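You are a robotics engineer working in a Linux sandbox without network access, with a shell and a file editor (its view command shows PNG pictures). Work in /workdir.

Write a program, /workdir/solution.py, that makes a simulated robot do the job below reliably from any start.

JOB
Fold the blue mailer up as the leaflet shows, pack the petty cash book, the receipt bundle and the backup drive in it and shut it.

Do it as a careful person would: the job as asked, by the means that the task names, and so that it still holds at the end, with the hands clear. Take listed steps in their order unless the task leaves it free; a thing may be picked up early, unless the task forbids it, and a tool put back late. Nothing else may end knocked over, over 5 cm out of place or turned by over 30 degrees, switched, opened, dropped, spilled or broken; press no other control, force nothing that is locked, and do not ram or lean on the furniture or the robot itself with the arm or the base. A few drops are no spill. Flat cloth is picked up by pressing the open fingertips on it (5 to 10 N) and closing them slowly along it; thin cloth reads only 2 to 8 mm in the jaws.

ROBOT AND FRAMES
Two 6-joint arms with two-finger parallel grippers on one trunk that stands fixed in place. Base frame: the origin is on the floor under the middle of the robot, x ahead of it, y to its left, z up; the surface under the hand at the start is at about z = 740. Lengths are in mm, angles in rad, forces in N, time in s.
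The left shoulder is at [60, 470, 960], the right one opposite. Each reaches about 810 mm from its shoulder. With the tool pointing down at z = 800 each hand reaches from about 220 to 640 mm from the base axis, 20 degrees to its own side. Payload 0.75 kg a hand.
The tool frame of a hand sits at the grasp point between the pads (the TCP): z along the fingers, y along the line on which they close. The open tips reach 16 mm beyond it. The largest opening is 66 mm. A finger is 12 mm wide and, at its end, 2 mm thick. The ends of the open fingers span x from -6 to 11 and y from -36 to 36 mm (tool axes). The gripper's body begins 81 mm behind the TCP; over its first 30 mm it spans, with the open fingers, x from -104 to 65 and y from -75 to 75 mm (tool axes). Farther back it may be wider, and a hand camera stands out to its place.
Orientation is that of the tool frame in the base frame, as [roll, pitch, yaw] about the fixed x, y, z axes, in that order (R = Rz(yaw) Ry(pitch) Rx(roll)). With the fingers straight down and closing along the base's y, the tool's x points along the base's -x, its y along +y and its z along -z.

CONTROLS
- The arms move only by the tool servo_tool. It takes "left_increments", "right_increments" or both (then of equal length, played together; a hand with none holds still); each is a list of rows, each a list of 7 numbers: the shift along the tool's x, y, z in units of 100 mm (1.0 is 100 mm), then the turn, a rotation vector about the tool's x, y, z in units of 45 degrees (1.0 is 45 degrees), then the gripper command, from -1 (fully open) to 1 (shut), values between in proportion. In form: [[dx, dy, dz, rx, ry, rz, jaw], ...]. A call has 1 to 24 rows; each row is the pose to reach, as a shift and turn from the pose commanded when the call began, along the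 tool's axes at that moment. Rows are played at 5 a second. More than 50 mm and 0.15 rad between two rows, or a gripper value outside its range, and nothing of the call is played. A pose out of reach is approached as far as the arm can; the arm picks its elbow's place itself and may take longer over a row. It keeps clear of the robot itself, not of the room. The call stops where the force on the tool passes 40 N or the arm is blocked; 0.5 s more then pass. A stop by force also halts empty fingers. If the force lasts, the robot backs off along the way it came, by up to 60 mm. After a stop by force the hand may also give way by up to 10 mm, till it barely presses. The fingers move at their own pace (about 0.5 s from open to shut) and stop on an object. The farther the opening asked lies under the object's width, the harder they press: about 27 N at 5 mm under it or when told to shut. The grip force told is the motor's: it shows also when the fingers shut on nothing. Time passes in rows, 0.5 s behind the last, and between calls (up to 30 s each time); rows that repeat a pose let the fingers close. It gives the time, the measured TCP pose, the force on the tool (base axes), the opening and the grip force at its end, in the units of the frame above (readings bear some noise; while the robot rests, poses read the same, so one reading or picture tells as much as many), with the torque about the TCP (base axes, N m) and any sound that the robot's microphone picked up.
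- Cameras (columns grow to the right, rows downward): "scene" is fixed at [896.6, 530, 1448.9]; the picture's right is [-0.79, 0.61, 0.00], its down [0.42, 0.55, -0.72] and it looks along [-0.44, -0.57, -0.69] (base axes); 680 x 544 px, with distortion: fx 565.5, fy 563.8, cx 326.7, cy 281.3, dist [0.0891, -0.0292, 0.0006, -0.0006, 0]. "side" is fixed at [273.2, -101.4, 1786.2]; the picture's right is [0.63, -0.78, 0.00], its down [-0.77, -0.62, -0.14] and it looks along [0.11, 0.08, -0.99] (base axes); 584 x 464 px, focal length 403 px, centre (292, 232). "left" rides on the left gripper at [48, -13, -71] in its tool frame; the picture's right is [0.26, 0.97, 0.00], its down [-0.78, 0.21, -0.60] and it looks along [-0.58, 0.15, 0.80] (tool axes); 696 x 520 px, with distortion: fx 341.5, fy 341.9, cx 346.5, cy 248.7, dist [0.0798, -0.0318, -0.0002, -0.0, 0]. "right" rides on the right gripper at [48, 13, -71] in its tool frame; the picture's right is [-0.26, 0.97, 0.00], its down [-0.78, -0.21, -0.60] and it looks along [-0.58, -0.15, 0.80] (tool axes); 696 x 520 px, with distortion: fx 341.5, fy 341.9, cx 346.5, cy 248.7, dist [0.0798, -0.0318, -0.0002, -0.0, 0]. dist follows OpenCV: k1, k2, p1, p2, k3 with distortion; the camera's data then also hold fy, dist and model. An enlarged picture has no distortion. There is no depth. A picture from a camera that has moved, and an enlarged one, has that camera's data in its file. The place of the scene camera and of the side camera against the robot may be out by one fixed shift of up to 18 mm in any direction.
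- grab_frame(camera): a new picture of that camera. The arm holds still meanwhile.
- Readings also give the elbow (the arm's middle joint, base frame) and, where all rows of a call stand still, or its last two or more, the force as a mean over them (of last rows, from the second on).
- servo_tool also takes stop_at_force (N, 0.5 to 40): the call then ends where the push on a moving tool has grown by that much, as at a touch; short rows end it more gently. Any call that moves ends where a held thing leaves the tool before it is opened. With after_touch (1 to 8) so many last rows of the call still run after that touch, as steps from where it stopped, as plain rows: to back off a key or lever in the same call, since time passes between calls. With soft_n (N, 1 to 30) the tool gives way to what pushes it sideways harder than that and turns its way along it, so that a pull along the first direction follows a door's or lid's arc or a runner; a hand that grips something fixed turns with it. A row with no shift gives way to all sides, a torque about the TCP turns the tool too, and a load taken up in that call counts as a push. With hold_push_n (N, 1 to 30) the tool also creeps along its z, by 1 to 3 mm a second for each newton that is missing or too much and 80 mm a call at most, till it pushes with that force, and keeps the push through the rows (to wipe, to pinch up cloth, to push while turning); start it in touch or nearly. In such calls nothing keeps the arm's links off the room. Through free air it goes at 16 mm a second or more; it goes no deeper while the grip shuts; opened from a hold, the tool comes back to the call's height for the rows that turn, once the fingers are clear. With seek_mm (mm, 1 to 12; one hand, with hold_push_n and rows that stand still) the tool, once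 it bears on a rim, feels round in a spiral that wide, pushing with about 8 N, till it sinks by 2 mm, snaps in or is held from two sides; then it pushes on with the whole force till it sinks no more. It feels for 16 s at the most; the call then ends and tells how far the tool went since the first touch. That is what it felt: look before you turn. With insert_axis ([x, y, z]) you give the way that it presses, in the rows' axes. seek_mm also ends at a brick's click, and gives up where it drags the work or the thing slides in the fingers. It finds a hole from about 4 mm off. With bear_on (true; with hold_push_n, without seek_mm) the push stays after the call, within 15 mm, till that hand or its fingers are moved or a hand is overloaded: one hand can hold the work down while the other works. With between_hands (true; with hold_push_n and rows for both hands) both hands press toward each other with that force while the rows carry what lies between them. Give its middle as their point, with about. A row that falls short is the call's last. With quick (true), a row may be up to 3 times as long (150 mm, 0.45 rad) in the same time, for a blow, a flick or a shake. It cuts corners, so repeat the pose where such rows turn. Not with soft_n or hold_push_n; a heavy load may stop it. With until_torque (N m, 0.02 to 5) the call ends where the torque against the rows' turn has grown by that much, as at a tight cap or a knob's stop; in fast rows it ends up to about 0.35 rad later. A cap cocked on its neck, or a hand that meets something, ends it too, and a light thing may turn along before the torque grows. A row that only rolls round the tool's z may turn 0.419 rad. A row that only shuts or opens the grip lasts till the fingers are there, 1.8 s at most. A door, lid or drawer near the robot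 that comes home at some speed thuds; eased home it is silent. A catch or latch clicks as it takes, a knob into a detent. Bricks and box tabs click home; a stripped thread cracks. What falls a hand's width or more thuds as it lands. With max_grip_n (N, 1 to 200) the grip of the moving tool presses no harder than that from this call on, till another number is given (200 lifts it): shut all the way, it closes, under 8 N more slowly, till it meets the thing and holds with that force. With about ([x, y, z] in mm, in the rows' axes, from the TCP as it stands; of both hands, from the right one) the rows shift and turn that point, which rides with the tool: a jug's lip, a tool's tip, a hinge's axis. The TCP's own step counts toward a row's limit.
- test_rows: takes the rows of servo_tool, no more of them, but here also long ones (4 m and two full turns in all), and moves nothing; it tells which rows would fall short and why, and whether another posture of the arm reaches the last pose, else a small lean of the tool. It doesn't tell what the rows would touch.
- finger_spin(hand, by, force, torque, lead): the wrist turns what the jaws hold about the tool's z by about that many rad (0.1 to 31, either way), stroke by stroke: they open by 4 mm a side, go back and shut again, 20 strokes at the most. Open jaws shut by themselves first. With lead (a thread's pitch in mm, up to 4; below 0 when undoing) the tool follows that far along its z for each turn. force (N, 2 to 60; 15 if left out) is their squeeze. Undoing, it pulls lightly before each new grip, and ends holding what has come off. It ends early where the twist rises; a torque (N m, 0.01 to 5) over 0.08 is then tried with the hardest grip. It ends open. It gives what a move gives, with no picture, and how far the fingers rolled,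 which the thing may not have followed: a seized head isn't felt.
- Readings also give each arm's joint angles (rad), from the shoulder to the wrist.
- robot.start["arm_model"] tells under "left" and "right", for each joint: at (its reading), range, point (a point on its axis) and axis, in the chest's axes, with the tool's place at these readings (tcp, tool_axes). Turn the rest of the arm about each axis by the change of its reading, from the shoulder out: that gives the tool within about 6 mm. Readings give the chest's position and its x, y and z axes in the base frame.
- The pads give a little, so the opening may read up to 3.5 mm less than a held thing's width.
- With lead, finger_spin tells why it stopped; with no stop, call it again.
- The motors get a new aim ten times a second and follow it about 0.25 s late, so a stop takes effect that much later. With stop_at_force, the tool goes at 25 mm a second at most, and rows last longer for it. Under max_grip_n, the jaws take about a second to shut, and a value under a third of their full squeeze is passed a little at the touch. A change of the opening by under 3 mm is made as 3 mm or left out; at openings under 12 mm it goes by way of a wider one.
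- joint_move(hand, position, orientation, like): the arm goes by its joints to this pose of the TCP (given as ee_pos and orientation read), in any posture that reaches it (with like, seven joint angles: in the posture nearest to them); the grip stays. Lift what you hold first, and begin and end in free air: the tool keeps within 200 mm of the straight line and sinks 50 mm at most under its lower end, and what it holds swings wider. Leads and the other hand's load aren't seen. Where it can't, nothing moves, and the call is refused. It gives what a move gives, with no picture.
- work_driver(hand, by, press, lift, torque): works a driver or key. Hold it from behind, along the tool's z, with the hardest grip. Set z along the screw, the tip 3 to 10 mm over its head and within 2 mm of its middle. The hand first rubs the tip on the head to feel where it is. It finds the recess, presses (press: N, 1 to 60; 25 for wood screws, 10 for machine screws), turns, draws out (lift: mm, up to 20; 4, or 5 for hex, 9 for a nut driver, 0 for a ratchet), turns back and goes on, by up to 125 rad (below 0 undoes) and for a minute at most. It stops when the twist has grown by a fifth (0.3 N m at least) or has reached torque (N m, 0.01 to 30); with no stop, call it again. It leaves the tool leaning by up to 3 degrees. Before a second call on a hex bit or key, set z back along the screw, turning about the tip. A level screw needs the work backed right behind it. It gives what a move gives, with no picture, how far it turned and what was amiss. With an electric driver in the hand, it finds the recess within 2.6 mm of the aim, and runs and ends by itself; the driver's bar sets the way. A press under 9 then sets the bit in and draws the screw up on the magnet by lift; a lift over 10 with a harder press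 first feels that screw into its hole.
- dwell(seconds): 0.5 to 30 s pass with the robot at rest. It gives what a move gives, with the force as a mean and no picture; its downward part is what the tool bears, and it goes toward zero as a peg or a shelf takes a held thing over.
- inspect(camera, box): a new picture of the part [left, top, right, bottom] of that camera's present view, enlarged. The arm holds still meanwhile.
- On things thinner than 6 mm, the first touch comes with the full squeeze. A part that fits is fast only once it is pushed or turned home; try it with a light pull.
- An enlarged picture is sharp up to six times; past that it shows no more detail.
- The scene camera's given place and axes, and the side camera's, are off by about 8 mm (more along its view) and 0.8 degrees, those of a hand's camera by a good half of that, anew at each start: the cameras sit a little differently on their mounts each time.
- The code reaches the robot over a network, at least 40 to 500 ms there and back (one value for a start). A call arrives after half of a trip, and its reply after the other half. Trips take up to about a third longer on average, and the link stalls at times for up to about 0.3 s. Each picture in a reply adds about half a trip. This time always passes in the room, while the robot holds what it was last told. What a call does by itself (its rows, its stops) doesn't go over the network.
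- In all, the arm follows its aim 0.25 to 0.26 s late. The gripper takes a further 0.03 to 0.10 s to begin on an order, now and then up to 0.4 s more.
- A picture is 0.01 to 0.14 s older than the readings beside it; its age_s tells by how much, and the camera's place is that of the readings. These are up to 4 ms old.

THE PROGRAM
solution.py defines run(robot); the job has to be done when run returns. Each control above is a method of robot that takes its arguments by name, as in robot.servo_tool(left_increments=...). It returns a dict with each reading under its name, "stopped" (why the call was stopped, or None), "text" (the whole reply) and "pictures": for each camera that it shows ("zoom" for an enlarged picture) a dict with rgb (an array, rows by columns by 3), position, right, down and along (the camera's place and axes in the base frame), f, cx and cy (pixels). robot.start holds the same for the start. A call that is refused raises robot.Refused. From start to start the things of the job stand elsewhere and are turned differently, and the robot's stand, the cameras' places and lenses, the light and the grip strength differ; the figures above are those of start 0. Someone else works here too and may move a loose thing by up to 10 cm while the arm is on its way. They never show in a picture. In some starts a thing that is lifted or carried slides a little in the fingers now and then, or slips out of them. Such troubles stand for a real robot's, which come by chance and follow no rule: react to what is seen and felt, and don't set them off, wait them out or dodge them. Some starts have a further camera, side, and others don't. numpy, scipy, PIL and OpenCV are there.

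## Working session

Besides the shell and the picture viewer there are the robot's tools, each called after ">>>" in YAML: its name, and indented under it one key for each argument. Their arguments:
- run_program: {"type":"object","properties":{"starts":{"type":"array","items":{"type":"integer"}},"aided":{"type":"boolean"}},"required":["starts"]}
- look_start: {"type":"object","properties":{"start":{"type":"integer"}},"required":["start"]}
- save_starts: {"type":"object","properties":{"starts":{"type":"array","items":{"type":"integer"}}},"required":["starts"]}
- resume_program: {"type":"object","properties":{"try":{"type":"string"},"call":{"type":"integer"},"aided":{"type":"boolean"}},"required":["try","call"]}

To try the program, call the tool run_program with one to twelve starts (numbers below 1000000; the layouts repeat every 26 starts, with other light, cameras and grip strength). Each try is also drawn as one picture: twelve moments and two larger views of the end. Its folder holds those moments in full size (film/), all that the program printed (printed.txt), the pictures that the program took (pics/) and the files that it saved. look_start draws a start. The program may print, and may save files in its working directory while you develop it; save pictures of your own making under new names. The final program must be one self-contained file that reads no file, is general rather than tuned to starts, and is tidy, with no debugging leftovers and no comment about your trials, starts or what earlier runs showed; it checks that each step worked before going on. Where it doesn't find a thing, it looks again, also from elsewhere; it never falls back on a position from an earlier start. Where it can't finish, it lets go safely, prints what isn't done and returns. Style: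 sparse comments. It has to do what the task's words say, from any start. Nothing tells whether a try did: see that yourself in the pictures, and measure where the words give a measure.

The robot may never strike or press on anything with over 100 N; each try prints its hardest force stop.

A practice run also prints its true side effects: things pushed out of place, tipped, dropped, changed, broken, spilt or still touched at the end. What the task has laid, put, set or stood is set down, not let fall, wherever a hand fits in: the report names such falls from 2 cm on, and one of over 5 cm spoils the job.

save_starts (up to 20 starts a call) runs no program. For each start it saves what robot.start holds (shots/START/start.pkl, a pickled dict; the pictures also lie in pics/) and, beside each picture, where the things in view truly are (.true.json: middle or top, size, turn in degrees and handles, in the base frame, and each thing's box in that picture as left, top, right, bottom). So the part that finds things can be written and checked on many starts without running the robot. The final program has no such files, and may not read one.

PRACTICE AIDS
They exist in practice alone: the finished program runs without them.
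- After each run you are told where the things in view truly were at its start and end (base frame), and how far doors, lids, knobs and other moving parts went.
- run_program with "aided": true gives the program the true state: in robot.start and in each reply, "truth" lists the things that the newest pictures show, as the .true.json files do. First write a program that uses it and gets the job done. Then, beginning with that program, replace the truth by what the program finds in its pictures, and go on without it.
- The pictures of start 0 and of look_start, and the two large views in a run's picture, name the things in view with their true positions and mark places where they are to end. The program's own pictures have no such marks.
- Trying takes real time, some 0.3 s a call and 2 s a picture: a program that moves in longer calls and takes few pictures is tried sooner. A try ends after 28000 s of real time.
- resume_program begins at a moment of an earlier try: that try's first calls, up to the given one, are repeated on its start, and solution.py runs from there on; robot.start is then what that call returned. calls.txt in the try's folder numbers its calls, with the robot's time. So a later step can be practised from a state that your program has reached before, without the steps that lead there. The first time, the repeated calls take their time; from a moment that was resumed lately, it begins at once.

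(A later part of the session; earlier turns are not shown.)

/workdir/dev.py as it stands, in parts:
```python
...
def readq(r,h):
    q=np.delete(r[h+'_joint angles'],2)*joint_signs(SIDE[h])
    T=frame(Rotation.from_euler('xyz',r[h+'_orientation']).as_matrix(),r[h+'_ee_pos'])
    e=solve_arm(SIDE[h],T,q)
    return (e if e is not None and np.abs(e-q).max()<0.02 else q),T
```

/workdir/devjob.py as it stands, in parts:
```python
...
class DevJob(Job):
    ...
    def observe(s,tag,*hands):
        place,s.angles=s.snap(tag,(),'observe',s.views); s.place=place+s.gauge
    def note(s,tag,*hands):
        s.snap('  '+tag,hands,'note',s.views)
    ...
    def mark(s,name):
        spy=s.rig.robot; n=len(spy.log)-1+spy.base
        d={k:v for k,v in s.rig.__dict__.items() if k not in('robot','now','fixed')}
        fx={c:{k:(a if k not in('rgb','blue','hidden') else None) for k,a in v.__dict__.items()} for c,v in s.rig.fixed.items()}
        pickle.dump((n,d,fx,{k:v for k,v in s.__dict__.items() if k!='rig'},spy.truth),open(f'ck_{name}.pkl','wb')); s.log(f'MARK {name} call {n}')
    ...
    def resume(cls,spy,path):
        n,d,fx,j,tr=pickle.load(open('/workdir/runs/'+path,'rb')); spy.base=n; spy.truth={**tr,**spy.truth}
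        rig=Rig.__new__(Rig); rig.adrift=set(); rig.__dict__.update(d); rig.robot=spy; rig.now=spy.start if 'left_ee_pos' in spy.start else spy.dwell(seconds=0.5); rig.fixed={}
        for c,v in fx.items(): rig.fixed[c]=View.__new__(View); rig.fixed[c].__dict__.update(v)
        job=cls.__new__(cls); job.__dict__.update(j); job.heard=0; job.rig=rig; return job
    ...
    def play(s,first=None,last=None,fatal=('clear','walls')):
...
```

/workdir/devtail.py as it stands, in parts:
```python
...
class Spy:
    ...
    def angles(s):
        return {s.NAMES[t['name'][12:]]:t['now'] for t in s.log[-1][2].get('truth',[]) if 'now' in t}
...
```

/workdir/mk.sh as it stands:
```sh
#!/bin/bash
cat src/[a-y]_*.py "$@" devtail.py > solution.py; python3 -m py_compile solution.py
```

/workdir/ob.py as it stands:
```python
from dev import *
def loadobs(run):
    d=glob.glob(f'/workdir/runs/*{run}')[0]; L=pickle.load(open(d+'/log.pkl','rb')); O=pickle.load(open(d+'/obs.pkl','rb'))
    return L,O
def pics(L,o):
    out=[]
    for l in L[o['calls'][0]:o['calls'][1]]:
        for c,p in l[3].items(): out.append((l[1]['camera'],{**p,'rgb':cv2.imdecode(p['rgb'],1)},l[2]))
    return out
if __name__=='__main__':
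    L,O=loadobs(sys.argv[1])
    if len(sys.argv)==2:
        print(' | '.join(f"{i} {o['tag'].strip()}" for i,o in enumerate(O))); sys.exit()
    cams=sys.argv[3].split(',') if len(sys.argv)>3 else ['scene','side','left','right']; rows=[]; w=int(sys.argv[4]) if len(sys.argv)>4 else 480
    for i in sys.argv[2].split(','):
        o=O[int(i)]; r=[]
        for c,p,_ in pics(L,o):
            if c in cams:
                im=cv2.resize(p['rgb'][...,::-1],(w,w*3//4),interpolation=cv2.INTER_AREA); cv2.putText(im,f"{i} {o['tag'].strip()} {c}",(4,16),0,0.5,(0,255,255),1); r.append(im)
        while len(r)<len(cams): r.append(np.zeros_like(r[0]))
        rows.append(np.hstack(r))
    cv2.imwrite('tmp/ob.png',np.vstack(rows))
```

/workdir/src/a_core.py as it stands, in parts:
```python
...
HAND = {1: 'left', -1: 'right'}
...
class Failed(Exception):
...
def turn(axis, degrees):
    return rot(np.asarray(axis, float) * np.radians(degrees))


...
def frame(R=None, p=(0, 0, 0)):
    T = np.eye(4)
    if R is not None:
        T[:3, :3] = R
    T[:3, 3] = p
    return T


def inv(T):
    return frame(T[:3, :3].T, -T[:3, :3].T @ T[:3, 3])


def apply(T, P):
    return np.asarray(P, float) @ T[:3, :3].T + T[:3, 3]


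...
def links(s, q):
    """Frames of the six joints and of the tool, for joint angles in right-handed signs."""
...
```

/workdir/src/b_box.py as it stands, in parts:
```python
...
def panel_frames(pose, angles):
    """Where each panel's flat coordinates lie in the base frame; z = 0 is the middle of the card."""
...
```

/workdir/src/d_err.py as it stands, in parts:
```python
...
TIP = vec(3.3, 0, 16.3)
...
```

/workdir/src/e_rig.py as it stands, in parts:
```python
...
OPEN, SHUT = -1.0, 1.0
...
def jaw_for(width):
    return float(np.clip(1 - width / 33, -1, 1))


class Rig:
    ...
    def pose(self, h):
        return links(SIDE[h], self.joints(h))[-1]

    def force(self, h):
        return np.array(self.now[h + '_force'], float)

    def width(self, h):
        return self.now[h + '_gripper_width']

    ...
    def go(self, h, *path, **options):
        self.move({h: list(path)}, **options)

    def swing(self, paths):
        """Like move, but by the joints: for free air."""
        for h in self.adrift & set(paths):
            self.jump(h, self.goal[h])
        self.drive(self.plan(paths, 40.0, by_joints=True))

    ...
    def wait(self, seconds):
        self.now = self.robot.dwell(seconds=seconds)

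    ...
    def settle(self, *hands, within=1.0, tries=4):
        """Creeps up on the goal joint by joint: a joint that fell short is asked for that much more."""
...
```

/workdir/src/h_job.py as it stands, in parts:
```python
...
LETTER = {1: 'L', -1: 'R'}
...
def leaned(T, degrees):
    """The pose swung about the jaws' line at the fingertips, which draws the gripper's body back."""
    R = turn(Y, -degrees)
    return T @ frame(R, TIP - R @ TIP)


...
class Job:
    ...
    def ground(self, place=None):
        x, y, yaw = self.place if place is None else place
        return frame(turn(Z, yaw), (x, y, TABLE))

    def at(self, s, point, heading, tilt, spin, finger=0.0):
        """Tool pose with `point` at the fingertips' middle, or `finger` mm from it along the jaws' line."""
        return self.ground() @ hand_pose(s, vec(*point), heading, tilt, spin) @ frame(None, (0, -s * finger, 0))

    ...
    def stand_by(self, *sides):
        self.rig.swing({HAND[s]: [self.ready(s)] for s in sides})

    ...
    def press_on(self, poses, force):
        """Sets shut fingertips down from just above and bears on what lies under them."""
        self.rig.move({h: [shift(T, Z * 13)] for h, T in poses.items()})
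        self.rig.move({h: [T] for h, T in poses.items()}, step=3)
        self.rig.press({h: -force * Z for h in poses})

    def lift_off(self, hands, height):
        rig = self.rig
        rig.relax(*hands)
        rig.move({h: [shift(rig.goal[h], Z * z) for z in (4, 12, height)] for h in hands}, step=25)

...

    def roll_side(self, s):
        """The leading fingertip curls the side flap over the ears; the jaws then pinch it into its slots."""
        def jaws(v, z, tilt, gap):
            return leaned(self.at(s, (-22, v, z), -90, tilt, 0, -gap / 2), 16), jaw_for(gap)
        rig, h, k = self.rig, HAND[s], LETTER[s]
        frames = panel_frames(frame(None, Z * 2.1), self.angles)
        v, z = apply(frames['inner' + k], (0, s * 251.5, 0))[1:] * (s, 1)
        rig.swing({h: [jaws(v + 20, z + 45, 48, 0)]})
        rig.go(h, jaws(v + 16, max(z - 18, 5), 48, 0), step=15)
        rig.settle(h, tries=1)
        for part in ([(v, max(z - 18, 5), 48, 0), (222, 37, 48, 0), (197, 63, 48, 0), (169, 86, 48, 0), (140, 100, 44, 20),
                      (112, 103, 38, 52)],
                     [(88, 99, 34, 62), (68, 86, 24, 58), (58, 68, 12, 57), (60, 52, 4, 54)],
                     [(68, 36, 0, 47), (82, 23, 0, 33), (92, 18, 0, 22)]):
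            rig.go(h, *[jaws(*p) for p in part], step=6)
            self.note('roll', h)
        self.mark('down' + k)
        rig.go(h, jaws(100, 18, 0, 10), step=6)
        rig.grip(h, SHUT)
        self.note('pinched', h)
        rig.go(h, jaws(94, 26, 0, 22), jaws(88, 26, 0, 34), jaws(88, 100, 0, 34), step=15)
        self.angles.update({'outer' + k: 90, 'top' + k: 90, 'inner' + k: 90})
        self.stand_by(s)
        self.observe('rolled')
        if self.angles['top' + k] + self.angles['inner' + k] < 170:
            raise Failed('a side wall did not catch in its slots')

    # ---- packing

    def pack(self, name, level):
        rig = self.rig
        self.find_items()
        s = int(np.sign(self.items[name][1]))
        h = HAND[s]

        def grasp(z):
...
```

>>> resume_program:
  try: "040_start2"
  call: 424
  aided: true

```text
start 2: the program ran to its end; ended at 571 s after 34 calls; force stops 0; side effects: records is still touched; picture: runs/041_start2/film.png
truly, at the start (base frame, mm): blue mailer middle [264.0, 54.0, 741.0], turned -69.0 degrees; petty cash book middle [600.0, -235.0, 748.0], turned 26.0 degrees; blue mailer inside top [268.0, 55.0, 743.0], turned -69.0 degrees; receipt bundle middle [402.0, -329.0, 748.0], turned -112.0 degrees; backup drive middle [633.0, 212.0, 748.0], turned -52.0 degrees; blue mailer back wall middle [358.0, 91.0, 741.0], turned to -0.0 degrees (shut 90.0, open 0.0); blue mailer left back ear middle [308.0, 216.0, 741.0], turned to 0.0 degrees (shut 90.0, open 0.0); blue mailer lid middle [451.0, 126.0, 741.0], turned to 0.0 degrees (shut 90.0, open 0.0); blue mailer left outer wall middle [212.0, 187.0, 741.0], turned to 0.0 degrees (shut 90.0, open 0.0); blue mailer left lid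 wing middle [407.0, 242.0, 741.0], turned to 0.0 degrees (shut 90.0, open 0.0); blue mailer right back ear middle [406.0, -36.0, 741.0], turned to 0.0 degrees (shut 90.0, open 0.0); blue mailer left wall top middle [198.0, 223.0, 741.0], turned to 0.0 degrees (shut 90.0, open 0.0); blue mailer right lid wing middle [496.0, 12.0, 741.0], turned to 0.0 degrees (shut 90.0, open 0.0); blue mailer front wall middle [170.0, 17.0, 741.0], turned to 0.0 degrees (shut 90.0, open 0.0); blue mailer right outer wall middle [316.0, -79.0, 741.0], turned to 0.0 degrees (shut 90.0, open 0.0); blue mailer right inner wall middle [343.0, -149.0, 741.0], turned to 0.0 degrees (shut 90.0, open 0.0)
truly, at the end (base frame, mm): blue mailer middle [398.0, 7.0, 741.0], turned -86.0 degrees; petty cash book middle [430.0, -455.0, 748.0], turned 13.0 degrees; blue mailer inside top [402.0, 8.0, 743.0], turned -86.0 degrees; receipt bundle middle [288.0, -482.0, 748.0], turned -135.0 degrees; backup drive middle [422.0, 468.0, 748.0], turned -29.0 degrees; blue mailer left front ear middle [354.0, 113.0, 775.0], turned to 84.7 degrees (shut 90.0, open 0.0); blue mailer left back ear middle [430.0, 117.0, 777.0], turned to 85.8 degrees (shut 90.0, open 0.0); blue mailer front wall middle [331.0, 3.0, 776.0], turned to 89.1 degrees (shut 90.0, open 0.0); blue mailer left outer wall middle [389.0, 150.0, 742.0], turned to 0.0 degrees (shut 90.0, open 0.0); blue mailer back wall middle [467.0, 12.0, 776.0], turned to 85.8 degrees (shut 90.0, open 0.0); blue mailer left wall top middle [387.0, 188.0, 742.0], turned to 0.7 degrees (shut 90.0, open 0.0); blue mailer right wall top middle [408.0, -144.0, 798.0], turned to 54.4 degrees (shut 90.0, open 0.0); blue mailer right inner wall middle [406.0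, -114.0, 818.0], turned to 45.0 degrees (shut 90.0, open 0.0); blue mailer right lid wing middle [480.0, -111.0, 876.0], turned to 1.5 degrees (shut 90.0, open 0.0); blue mailer left lid wing middle [457.0, 133.0, 877.0], turned to 18.2 degrees (shut 90.0, open 0.0); blue mailer right outer wall middle [406.0, -123.0, 768.0], turned to 50.1 degrees (shut 90.0, open 0.0)
truly, parts that move: blue mailer back wall turns from 90 (shut) to 0 (open) degrees: -0 at the start, -0 to 92 on the way, 85.8 at the end; blue mailer left back ear turns from 90 (shut) to 0 (open) degrees: 0 at the start, 0 to 85.9 on the way, 85.8 at the end; blue mailer lid turns from 90 (shut) to 0 (open) degrees: 0 at the start, 0 to 8.1 on the way, 1.5 at the end; blue mailer left outer wall turns from 90 (shut) to 0 (open) degrees: 0 at the start, 0 to 0.1 on the way, 0 at the end; blue mailer left lid wing turns from 90 (shut) to 0 (open) degrees: 0 at the start, 0 to 18.3 on the way, 18.2 at the end; blue mailer right back ear turns from 90 (shut) to 0 (open) degrees: 0 at the start, 0 to 90 on the way, 84.8 at the end; blue mailer left wall top turns from 90 (shut) to 0 (open) degrees: 0 at the start, 0 to 0.7 on the way, 0.7 at the end; blue mailer right lid wing turns from 90 (shut) to 0 (open) degrees: 0 at the start, 0 to 14.2 on the way, 1.5 at the end
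FAIL rollR t=570 Failed a side wall did not catch in its slots <lambda>:1233 roll_side:1084
```

```bash
cd /workdir && cat runs/041*/trace.txt | cut -c1-230
```

```text
== rollR
555   roll [398 7 3.7] wingR=2 outerR=67 topR=45 innerR=15 |r p[ -21 -134   89] m[ 1 -1  2] F[-4 -5  4] w52
559   roll [398 7 3.6] earBR=90 earFR=90 outerR=90 topR=94 innerR=19 |r p[-21 -87  54] m[1 0 4] F[-4 -6  3] w53
562   roll [398 8 3.7] topR=98 innerR=63 |r p[-20 -99  26] m[2 4 8] F[ 0  3 16] w24
MARK downR call 442
565   pinched [398 8 3.7] topR=82 innerR=86 |r p[ -20 -101   26] m[1 4 8] F[3 4 0] w18
570 rolled [398 8 3.7] outerR=50 topR=54 innerR=45
FAIL rollR t=570 Failed a side wall did not catch in its slots <lambda>:1233 roll_side:1084
570   failed [398 8 3.7]  |l p[-12  55   5] m[0 2 4] F[ 1  0 25] w0 |r p[ -52 -206  141] m[-2  0  1] F[6 4 0] w34
```

```bash
cd /workdir && python3 ob.py 041_start2; python3 ob.py 041_start2 2,3 scene,left,right 640
```

```text
0 roll | 1 roll | 2 roll | 3 pinched | 4 rolled | 5 failed
```

View /workdir/tmp/ob.png

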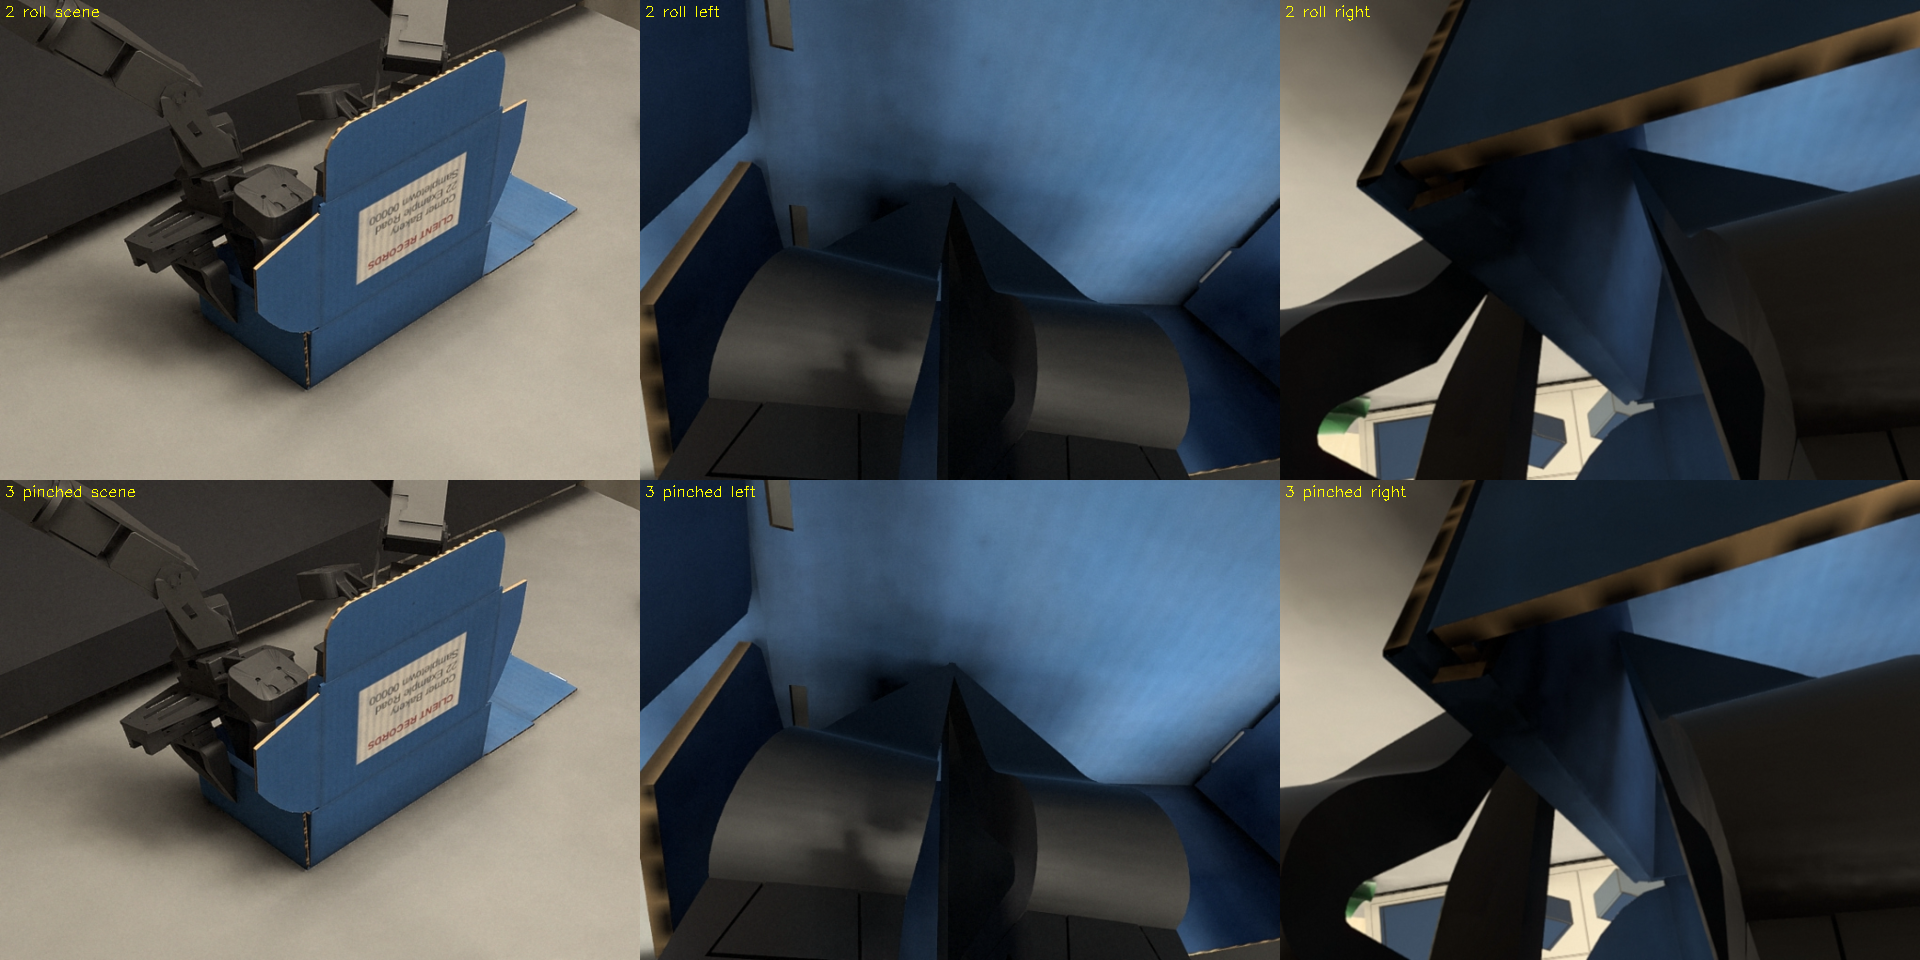

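```bash
cd /workdir; cat > e20.py <<'E'
def experiment(robot):
    job=DevJob.resume(robot,'041_start2/ck_downR.pkl'); rig=job.rig; s=-1; h='right'; k='R'
    def jaws(v,z,tilt,gap): return leaned(job.at(s,(-22,v,z),-90,tilt,0,-gap/2),16),jaw_for(gap)
    def N(tag):
        job.note(tag,h); a=robot.obs[-1]['angles']; w=rig.width(h); T=inv(job.ground())@rig.pose(h)
        print(tag,[a[n] for n in('outerR','topR','innerR')],[apply(T,TIP+Y*j*w/2)[1:] for j in(1,-1)],round(np.degrees(np.arcsin(T[1,2])),1),rig.force(h).round(),rig.now[h+'_finger_force'],w)
        return w<11.5
    def G(*way,step=6): rig.go(h,*[jaws(*p) for p in way],step=step); return N(str(way[-1]))
    def pinch(z,tilt,v=105): return leaned(job.at(s,(-22,v,z),-90,tilt,0),16),SHUT
    def P(*way):
        rig.go(h,*[pinch(*p) for p in way],step=3); return N('P'+str(way[-1]))
    G((84,22,-2,32),(80,8,-2,34),(80,6,-2,34))
    G((82,12,-3,31))
    def tries():
        if P((12,-3,100),(13,0,103),(15,4,105),(15,4,105)): return
        rig.wait(3)
        if N('wait'): return
        for i in range(3):
            if P((14,-4),(14,-4),(15,5),(15,5)): return
        if P((15,4,112),(19,4,118)): return
        if G((90,15,0,40),(104,20,0,40)): return
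    tries(); job.mark('tried')
    G((94,16,0,22),(88,20,0,34),(88,100,0,34),step=15)
E
./mk.sh devjob.py e20.py
```

```text
(no output)
```

>>> resume_program:
  try: "041_start2"
  call: 442
  aided: true

```text
start 2: the program ran to its end; ended at 572 s after 20 calls; force stops 0; side effects: records is still touched; picture: runs/042_start2/film.png
truly, at the start (base frame, mm): blue mailer middle [264.0, 54.0, 741.0], turned -69.0 degrees; petty cash book middle [600.0, -235.0, 748.0], turned 26.0 degrees; blue mailer inside top [268.0, 55.0, 743.0], turned -69.0 degrees; receipt bundle middle [402.0, -329.0, 748.0], turned -112.0 degrees; backup drive middle [633.0, 212.0, 748.0], turned -52.0 degrees; blue mailer back wall middle [358.0, 91.0, 741.0], turned to -0.0 degrees (shut 90.0, open 0.0); blue mailer left back ear middle [308.0, 216.0, 741.0], turned to 0.0 degrees (shut 90.0, open 0.0); blue mailer lid middle [451.0, 126.0, 741.0], turned to 0.0 degrees (shut 90.0, open 0.0); blue mailer left outer wall middle [212.0, 187.0, 741.0], turned to 0.0 degrees (shut 90.0, open 0.0); blue mailer left lid wing middle [407.0, 242.0, 741.0], turned to 0.0 degrees (shut 90.0, open 0.0); blue mailer right back ear middle [406.0, -36.0, 741.0], turned to 0.0 degrees (shut 90.0, open 0.0); blue mailer left wall top middle [198.0, 223.0, 741.0], turned to 0.0 degrees (shut 90.0, open 0.0); blue mailer right lid wing middle [496.0, 12.0, 741.0], turned to 0.0 degrees (shut 90.0, open 0.0); blue mailer front wall middle [170.0, 17.0, 741.0], turned to 0.0 degrees (shut 90.0, open 0.0); blue mailer right outer wall middle [316.0, -79.0, 741.0], turned to 0.0 degrees (shut 90.0, open 0.0); blue mailer right inner wall middle [343.0, -149.0, 741.0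], turned to 0.0 degrees (shut 90.0, open 0.0)
truly, at the end (base frame, mm): blue mailer middle [398.0, 8.0, 741.0], turned -86.0 degrees; petty cash book middle [430.0, -455.0, 748.0], turned 13.0 degrees; blue mailer inside top [402.0, 8.0, 743.0], turned -86.0 degrees; receipt bundle middle [288.0, -482.0, 748.0], turned -135.0 degrees; backup drive middle [422.0, 468.0, 748.0], turned -29.0 degrees; blue mailer right wall top middle [405.0, -97.0, 812.0], turned to 69.3 degrees (shut 90.0, open 0.0); blue mailer left front ear middle [354.0, 113.0, 775.0], turned to 84.7 degrees (shut 90.0, open 0.0); blue mailer left back ear middle [430.0, 118.0, 777.0], turned to 85.8 degrees (shut 90.0, open 0.0); blue mailer front wall middle [331.0, 4.0, 776.0], turned to 89.1 degrees (shut 90.0, open 0.0); blue mailer right inner wall middle [405.0, -93.0, 779.0], turned to 109.4 degrees (shut 90.0, open 0.0); blue mailer right front ear middle [368.0, -99.0, 775.0], turned to 89.6 degrees (shut 90.0, open 0.0); blue mailer right outer wall middle [406.0, -100.0, 776.0], turned to 89.9 degrees (shut 90.0, open 0.0); blue mailer left outer wall middle [389.0, 151.0, 742.0], turned to 0.0 degrees (shut 90.0, open 0.0); blue mailer right back ear middle [444.0, -94.0, 777.0], turned to 89.6 degrees (shut 90.0, open 0.0); blue mailer right lid wing middle [481.0, -110.0, 876.0], turned to 1.5 degrees (shut 90.0, open 0.0); blue mailer back wall middle [467.0, 13.0, 776.0], turned to 85.7 degrees (shut 90.0, open 0.0)
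truly, parts that move: blue mailer back wall turns from 90 (shut) to 0 (open) degrees: -0 at the start, -0 to 86 on the way, 85.7 at the end; blue mailer left back ear turns from 90 (shut) to 0 (open) degrees: 0 at the start, 0 to 85.9 on the way, 85.8 at the end; blue mailer lid turns from 90 (shut) to 0 (open) degrees: 0 at the start, 0 to 1.5 on the way, 1.5 at the end; blue mailer left outer wall turns from 90 (shut) to 0 (open) degrees: 0 at the start, 0 to 0 on the way, 0 at the end; blue mailer left lid wing turns from 90 (shut) to 0 (open) degrees: 0 at the start, 0 to 18.2 on the way, 18.2 at the end; blue mailer right back ear turns from 90 (shut) to 0 (open) degrees: 0 at the start, 0 to 90 on the way, 89.6 at the end; blue mailer left wall top turns from 90 (shut) to 0 (open) degrees: 0 at the start, 0 to 0.7 on the way, 0.7 at the end; blue mailer right lid wing turns from 90 (shut) to 0 (open) degrees: 0 at the start, 0 to 1.5 on the way, 1.5 at the end
(80, 6, -2, 34) [89.2, 98.0, 63.0] [array([-78.9,   7.9]), array([-111.4,    8.9])] -1.6 [-2. -5.  4.] 1.2 32.5
(82, 12, -3, 31) [88.8, 82.2, 79.3] [array([-81. ,  12.5]), array([-112.1,   14.2])] -2.9 [-1. -1. -4.] 1.5 31.2
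P(15, 4, 105) [90.0, 70.2, 109.9] [array([-100.8,   14.7]), array([-109.7,   14.1])] 3.9 [7. 8. 0.] 15.0 8.9
(88, 100, 0, 34) [89.9, 69.3, 109.4] [array([-88.4,  99.8]), array([-122. ,   99.8])] -0.2 [-0. -0. -4.] 0.0 33.6
```

```bash
cd /workdir && cat runs/042*/trace.txt | cut -c1-230
```

```text
564   (80, 6, -2, 34) [398 8 3.7]  |r p[-22 -95   8] m[-1  2  2] F[-2 -5  4] w32
566   (82, 12, -3, 31) [398 8 3.7] topR=82 innerR=79 |r p[-23 -97  13] m[-1  1  1] F[-1 -1 -4] w31
569   P(15, 4, 105) [398 8 3.8] topR=70 innerR=110 |r p[ -22 -105   14] m[ 0  0 -1] F[7 8 0] w9
MARK tried call 457
571   (88, 100, 0, 34) [398 8 4.0]  |r p[ -24 -105  100] m[-2  0  0] F[ 0  0 -4] w34
```

```bash
cd /workdir && python3 - <<'E'
from ob import *
L,O=loadobs('042_start2')
for l in L:
    if l[0]=='servo_tool': print([t for t in l[2]['text'].split('\n') if not t.startswith(('left','right','chest','time'))])
im=[]
for i in (2,3):
    P={c:p for c,p,_ in pics(L,O[i])}
    a=P['left']['rgb'][150:400,450:696]; a=(255*(a/255.)**0.6).astype(np.uint8)
    b=(255*(P['right']['rgb']/255.)**0.6).astype(np.uint8)
    im.append(np.hstack([cv2.resize(a,(512,520),interpolation=cv2.INTER_CUBIC),b,cv2.resize(P['side']['rgb'],(654,520))]))
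cv2.imwrite('tmp/ob.png',np.vstack(im)[...,::-1])
E
```

```text
[]
[]
[]
[]
```

View /workdir/tmp/ob.png

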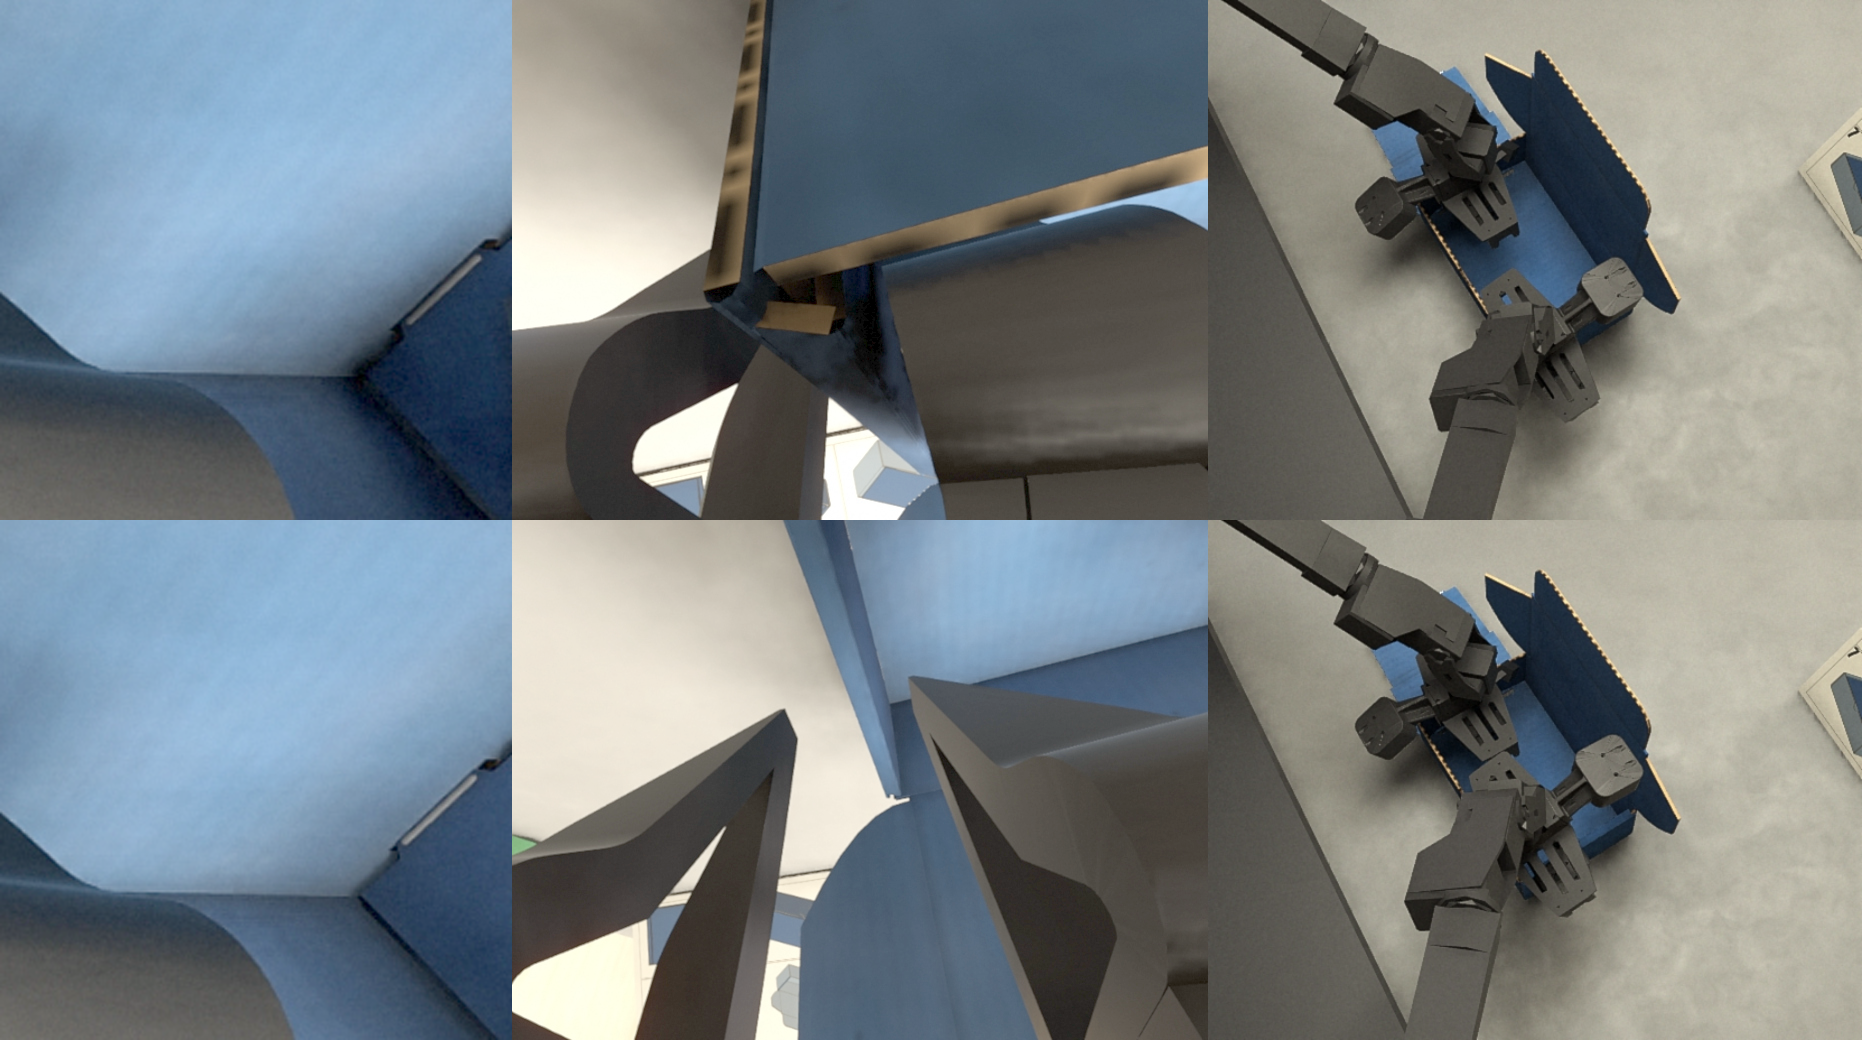

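```bash
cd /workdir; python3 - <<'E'
p='src/h_job.py'; s=open(p).read()
a=s.index("    def roll_side(self, s):"); b=s.index("    # ---- packing")
s=s[:a]+'''    def astride(self, s, v, z, tilt, gap):
        """Jaws across a side wall, with the inner fingertip at (v, z)."""
        return leaned(self.at(s, (-22, v, z), -90, tilt, 0, -gap / 2), 16), jaw_for(gap)

    def roll_side(self, s):
        """The leading fingertip curls the side flap over the ears; the jaws then pinch it over its slots."""
        def jaws(*way):
            return [self.astride(s, *p) for p in way]
        rig, h, k = self.rig, HAND[s], LETTER[s]
        frames = panel_frames(frame(None, Z * 2.1), self.angles)
        v, z = apply(frames['inner' + k], (0, s * 251.5, 0))[1:] * (s, 1)
        rig.swing({h: jaws((v + 20, z + 45, 48, 0))})
        rig.go(h, *jaws((v + 16, max(z - 18, 5), 48, 0)), step=15)
        rig.settle(h, tries=1)
        rig.go(h, *jaws((v, max(z - 18, 5), 48, 0), (222, 37, 48, 0), (197, 63, 48, 0), (169, 86, 48, 0),
                        (140, 100, 44, 20), (112, 103, 38, 52), (88, 99, 34, 62), (68, 86, 24, 58), (58, 68, 12, 57),
                        (60, 52, 4, 54), (68, 36, 0, 47), (77, 22, -2, 38), (80, 7, -2, 34)), step=6)
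        self.note('roll', h)
        rig.go(h, *jaws((82, 12, -3, 31)), step=3)
        rig.go(h, *jaws((100, 12, -3, 0), (103, 13, 0, 0), (105, 15, 4, 0), (105, 15, 4, 0)), step=3)
        self.note('pinched', h)
        self.seat_side(s)

    def seat_side(self, s):
        def jaws(*way):
            return [self.astride(s, *p) for p in way]
        rig, h, k = self.rig, HAND[s], LETTER[s]
        rig.go(h, *jaws((105, 8, -5, 0), (105, 8, -5, 0)), step=3)
        self.note('rocked', h)
        rig.go(h, *jaws((94, 16, 0, 22), (88, 20, 0, 34), (88, 90, 0, 34)), step=15)
        self.note('released', h)
        rig.go(h, *jaws((103, 90, 0, 0)))
        self.press_on({h: leaned(self.at(s, (-5, 103, 73), -90, 0, 0), 25)}, 25)
        self.note('pressed', h)
        self.lift_off([h], 50)
        self.angles.update({'outer' + k: 90, 'top' + k: 90, 'inner' + k: 90})
        self.stand_by(s)
        self.observe('rolled')
        if self.angles['top' + k] + self.angles['inner' + k] < 170:
            raise Failed('a side wall did not catch in its slots')

'''+s[b:]
open(p,'w').write(s)
E
cat > e19.py <<'E'
def experiment(robot):
    job=DevJob.resume(robot,'042_start2/ck_tried.pkl'); job.seat_side(-1); job.mark('rollR'); job.play(first='pryL',last='wings',fatal=True)
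E
./mk.sh devjob.py e19.py; python3 dry.py 2 rollR pryL rollL 2>&1 | cut -c1-220 | head -40
```

```text
== rollR 457 178
473 roll_side:363 <lambda>:537 {'r.sing': 13, 'HH rail-rail': 15}
475 roll_side:363 <lambda>:537 {'HH rail-rail': 14}
476 roll_side:367 <lambda>:537 {'HH rail-rail': 14}
481 seat_side:376 roll_side:370 {'HH rail-rail': 17}
== pryL 494 194
== rollL 534 214
550 roll_side:363 <lambda>:537 {'l.sing': 13, 'l.d405-wingL': 6, 'HH rail-rail': 15}
552 roll_side:363 <lambda>:537 {'HH rail-rail': 14}
553 roll_side:367 <lambda>:537 {'HH rail-rail': 14}
556 roll_side:368 <lambda>:537 {'l.d405-wingL': 5}
558 seat_side:376 roll_side:370 {'HH rail-rail': 17}
560 seat_side:378 roll_side:370 {'l.d405-wingL': 7}
time 570.7500000000002 230
```

>>> resume_program:
  try: "042_start2"
  call: 457
  aided: true

```text
start 2: the program ran to its end; ended at 651 s after 77 calls; force stops 1, the hardest at 42 N; side effects: records is still touched; records left side is still touched; records left inner is still touched; records left dust is still touched; picture: runs/043_start2/film.png
truly, at the start (base frame, mm): blue mailer middle [264.0, 54.0, 741.0], turned -69.0 degrees; petty cash book middle [600.0, -235.0, 748.0], turned 26.0 degrees; blue mailer inside top [268.0, 55.0, 743.0], turned -69.0 degrees; receipt bundle middle [402.0, -329.0, 748.0], turned -112.0 degrees; backup drive middle [633.0, 212.0, 748.0], turned -52.0 degrees; blue mailer back wall middle [358.0, 91.0, 741.0], turned to -0.0 degrees (shut 90.0, open 0.0); blue mailer left back ear middle [308.0, 216.0, 741.0], turned to 0.0 degrees (shut 90.0, open 0.0); blue mailer lid middle [451.0, 126.0, 741.0], turned to 0.0 degrees (shut 90.0, open 0.0); blue mailer left outer wall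 middle [212.0, 187.0, 741.0], turned to 0.0 degrees (shut 90.0, open 0.0); blue mailer left lid wing middle [407.0, 242.0, 741.0], turned to 0.0 degrees (shut 90.0, open 0.0); blue mailer right back ear middle [406.0, -36.0, 741.0], turned to 0.0 degrees (shut 90.0, open 0.0); blue mailer left wall top middle [198.0, 223.0, 741.0], turned to 0.0 degrees (shut 90.0, open 0.0); blue mailer right lid wing middle [496.0, 12.0, 741.0], turned to 0.0 degrees (shut 90.0, open 0.0); blue mailer front wall middle [170.0, 17.0, 741.0], turned to 0.0 degrees (shut 90.0, open 0.0); blue mailer right outer wall middle [316.0, -79.0, 741.0], turned to 0.0 degrees (shut 90.0, open 0.0); blue mailer right inner wall middle [343.0, -149.0, 741.0], turned to 0.0 degrees (shut 90.0, open 0.0)
truly, at the end (base frame, mm): blue mailer middle [401.0, 6.0, 742.0], turned -87.0 degrees; petty cash book middle [430.0, -455.0, 748.0], turned 13.0 degrees; blue mailer inside top [405.0, 6.0, 743.0], turned -87.0 degrees; receipt bundle middle [288.0, -482.0, 748.0], turned -135.0 degrees; backup drive middle [422.0, 468.0, 748.0], turned -29.0 degrees; blue mailer left wall top middle [396.0, 110.0, 810.0], turned to 99.0 degrees (shut 90.0, open 0.0); blue mailer left inner wall middle [397.0, 84.0, 784.0], turned to 38.7 degrees (shut 90.0, open 0.0); blue mailer left outer wall middle [396.0, 114.0, 776.0], turned to 90.4 degrees (shut 90.0, open 0.0); blue mailer left front ear middle [359.0, 108.0, 775.0], turned to 90.7 degrees (shut 90.0, open 0.0); blue mailer right inner wall middle [406.0, -96.0, 776.0], turned to 84.7 degrees (shut 90.0, open 0.0); blue mailer right outer wall middle [407.0, -103.0, 776.0], turned to 89.6 degrees (shut 90.0, open 0.0); blue mailer left back ear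 middle [434.0, 112.0, 777.0], turned to 90.4 degrees (shut 90.0, open 0.0); blue mailer right wall top middle [406.0, -99.0, 810.0], turned to 94.7 degrees (shut 90.0, open 0.0); blue mailer right back ear middle [445.0, -97.0, 777.0], turned to 89.6 degrees (shut 90.0, open 0.0); blue mailer front wall middle [334.0, 2.0, 776.0], turned to 89.0 degrees (shut 90.0, open 0.0); blue mailer back wall middle [470.0, 9.0, 776.0], turned to 86.0 degrees (shut 90.0, open 0.0)
truly, parts that move: blue mailer back wall turns from 90 (shut) to 0 (open) degrees: -0 at the start, -0 to 87.9 on the way, 86 at the end; blue mailer left back ear turns from 90 (shut) to 0 (open) degrees: 0 at the start, 0 to 90.5 on the way, 90.4 at the end; blue mailer lid turns from 90 (shut) to 0 (open) degrees: 0 at the start, 0 to 1 on the way, 1 at the end; blue mailer left outer wall turns from 90 (shut) to 0 (open) degrees: 0 at the start, 0 to 90.4 on the way, 90.4 at the end; blue mailer left lid wing turns from 90 (shut) to 0 (open) degrees: 0 at the start, 0 to 18.2 on the way, 18.2 at the end; blue mailer right back ear turns from 90 (shut) to 0 (open) degrees: 0 at the start, 0 to 90 on the way, 89.6 at the end; blue mailer left wall top turns from 90 (shut) to 0 (open) degrees: 0 at the start, 0 to 99 on the way, 99 at the end; blue mailer right lid wing turns from 90 (shut) to 0 (open) degrees: 0 at the start, 0 to 1.5 on the way, 1.4 at the end
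FAIL rollL t=651 Blocked stopped in row 8 (left hand): the force on the tool passed its limit at 42 N (the readings are from after the stop); the commanded pose is now the measured one roll_side:1073 go:582 move:579 drive:564 send:516
```

```bash
cd /workdir && cat runs/043*/trace.txt | cut -c1-230
```

```text
572   rocked [398 8 3.4] topR=80 innerR=101 |r p[ -23 -106   14] m[-1 -1  6] F[ -9 -13  13] w9 ~heard: click, click
574   released [398 8 3.7]  |r p[ -22 -105   90] m[ 0 -1  0] F[ 0 -1 -4] w34
580   pressed [398 8 3.7] topR=95 innerR=85 |r p[  -5 -103   74] m[-1  0  1] F[10 13 22] w0
585 rolled [398 8 3.6] 
MARK rollR call 482
== pryL
601 held floor [398 8 3.4] 
604 pry [398 8 3.5] 
623   pried [399 8 3.4] topL=20 innerL=34 |l p[-12 202  59] m[-1  6  0] F[-5  6  0] w42
628   held [399 8 3.2]  |l p[-12 199  61] m[0 3 3] F[-2  4 -1] w42
631 pry [399 8 3.2] topL=6 innerL=15
MARK pryL call 524
== rollL
FAIL rollL t=651 Blocked stopped in row 8 (left hand): the force on the tool passed its limit at 42 N (the readings are from after the stop); the commanded pose is now the measured one roll_side:1073 go:582 move:579 drive:564 send
651   failed [401 6 3.0] earBL=90 earFL=91 outerL=90 topL=99 innerL=39 |l p[-13  89  47] m[0 0 0] F[-1  0  5] w33 |r p[-12 -58   3] m[0 0 0] F[2 0 3] w0
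```

```bash
cd /workdir; python3 - <<'E'
from ob import *
L,O=loadobs('043_start2')
G=frame(turn(Z,3.2),(399,8,740)); err=O[-1]['error']
for i,l in enumerate(L[-14:],len(L)-14):
    r=l[2]
    if 'left_ee_pos' not in r: continue
    q,T=readq(r,'left'); T=inv(G)@links(1,q+np.radians(err['left'][:6]))[-1]; w=r['left_gripper_width']
    print(i,l[0],len(l[1].get('left_increments',[])),r['time'],[apply(T,TIP+Y*j*w/2).round(1) for j in(-1,1)],r['left_force'],r['right_force'],w,r['left_finger_force'],r['stopped'] and r['stopped'][:40],{t['name'][12:]:t['now'] for t in r.get('truth',[]) if 'now' in t and 'left' in t['name']})
print(L[-5][2]['text'][-700:] if 0 else [t for l in L[-6:] for t in l[2]['text'].split('\n') if 'stop' in t or 'back' in t][:4])
E
python3 ob.py 043_start2; python3 ob.py 043_start2 8,9 scene,side,left,right 480
```

```text
68 servo_tool 13 634.6 [array([-18.5, 266.6,  72.5]), array([-18.5, 266.6,  72.5])] [4.0, -1.0, -3.5] [2.5, 1.0, 21.8] 0.0 24.1 None {'left inner wall': 15.4, 'left wall top': 6.2, 'left outer wall': -0.0}
69 servo_tool 5 636.3 [array([-18. , 262.7,   8.6]), array([-18. , 262.7,   8.6])] [-2.5, 1.8, 4.1] [1.9, 1.4, 21.4] 0.0 24.3 None {'left inner wall': 15.4, 'left wall top': 6.2, 'left outer wall': -0.0}
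70 servo_tool 1 637.1 [array([-17.3, 263.2,   9.5]), array([-17.3, 263.2,   9.5])] [2.0, -1.8, 2.2] [1.5, 1.5, 21.7] 0.0 24.0 None {'left inner wall': 15.4, 'left wall top': 6.2, 'left outer wall': -0.0}
71 servo_tool 24 642.5 [array([-17.2, 172.7,  84.7]), array([-17.2, 172.7,  84.7])] [-1.3, 3.0, -4.1] [1.5, 0.3, 22.1] 0.0 24.4 None {'left inner wall': 31.6, 'left wall top': 18.6, 'left outer wall': 36.6, 'left front ear': 84.6, 'left lid wing': 18.2}
72 servo_tool 24 648.4 [array([-17.9,  61.1,  51.6]), array([-18.1, 112.1,  48.6])] [-5.2, 6.6, 5.9] [2.8, 0.7, 21.3] 51.1 0.0 None {'left wall top': 87.2, 'left inner wall': 34.8, 'left front ear': 89.6, 'left outer wall': 90.0, 'left back ear': 89.6}
73 servo_tool 8 650.6 [array([-10.2,  72.7,  46.8]), array([ -9.9, 106.1,  46.8])] [-1.3, 0.0, 5.0] [2.0, 0.4, 2.7] 33.4 5.1 stopped in row 8 (left hand): the force  {'left wall top': 98.9, 'left inner wall': 38.7, 'left outer wall': 90.4, 'left front ear': 90.8, 'left back ear': 90.5}
['stops so far: 1, the hardest at 42 N', 'stopped in row 8 (left hand): the force on the tool passed its limit at 42 N (the readings are from after the stop); the commanded pose is now the measured one']
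0 rocked | 1 released | 2 pressed | 3 rolled | 4 held floor | 5 pry | 6 pried | 7 held | 8 pry | 9 failed
```

View /workdir/tmp/ob.png

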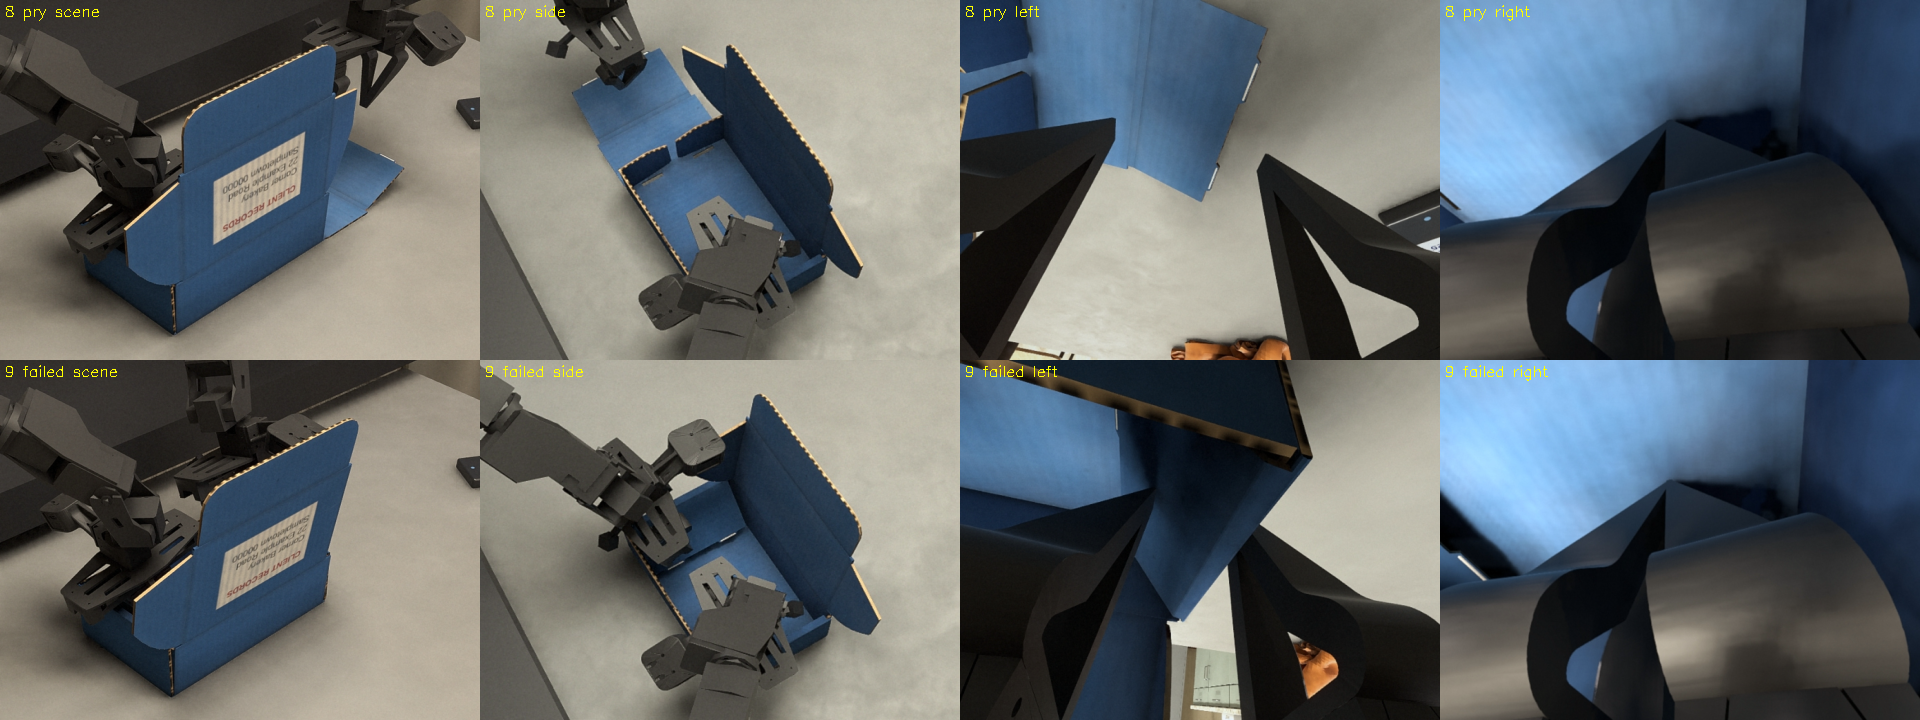

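```bash
cd /workdir; python3 - <<'E'
p='src/h_job.py'; s=open(p).read()
s=s.replace('''(112, 103, 38, 52), (88, 99, 34, 62), (68, 86, 24, 58), (58, 68, 12, 57),
                        (60, 52, 4, 54), (68, 36, 0, 47), (77, 22, -2, 38), (80, 7, -2, 34)), step=6)''','''(112, 103, 38, 52), (88, 99, 34, 64), (68, 86, 24, 64), (58, 68, 12, 64),
                        (60, 52, 4, 62), (68, 36, 0, 55), (77, 22, -2, 47), (80, 7, -2, 44)), step=6)''')
s=s.replace('''(82, 12, -3, 31)), step=3)''','''(81, 9, -3, 36), (82, 12, -3, 31)), step=3)''')
open(p,'w').write(s)
E
cat > e19.py <<'E'
def experiment(robot):
    job=DevJob.resume(robot,'043_start2/ck_pryL.pkl'); job.play(first='rollL',last='wings',fatal=True)
E
./mk.sh devjob.py e19.py
```

```text
(no output)
```

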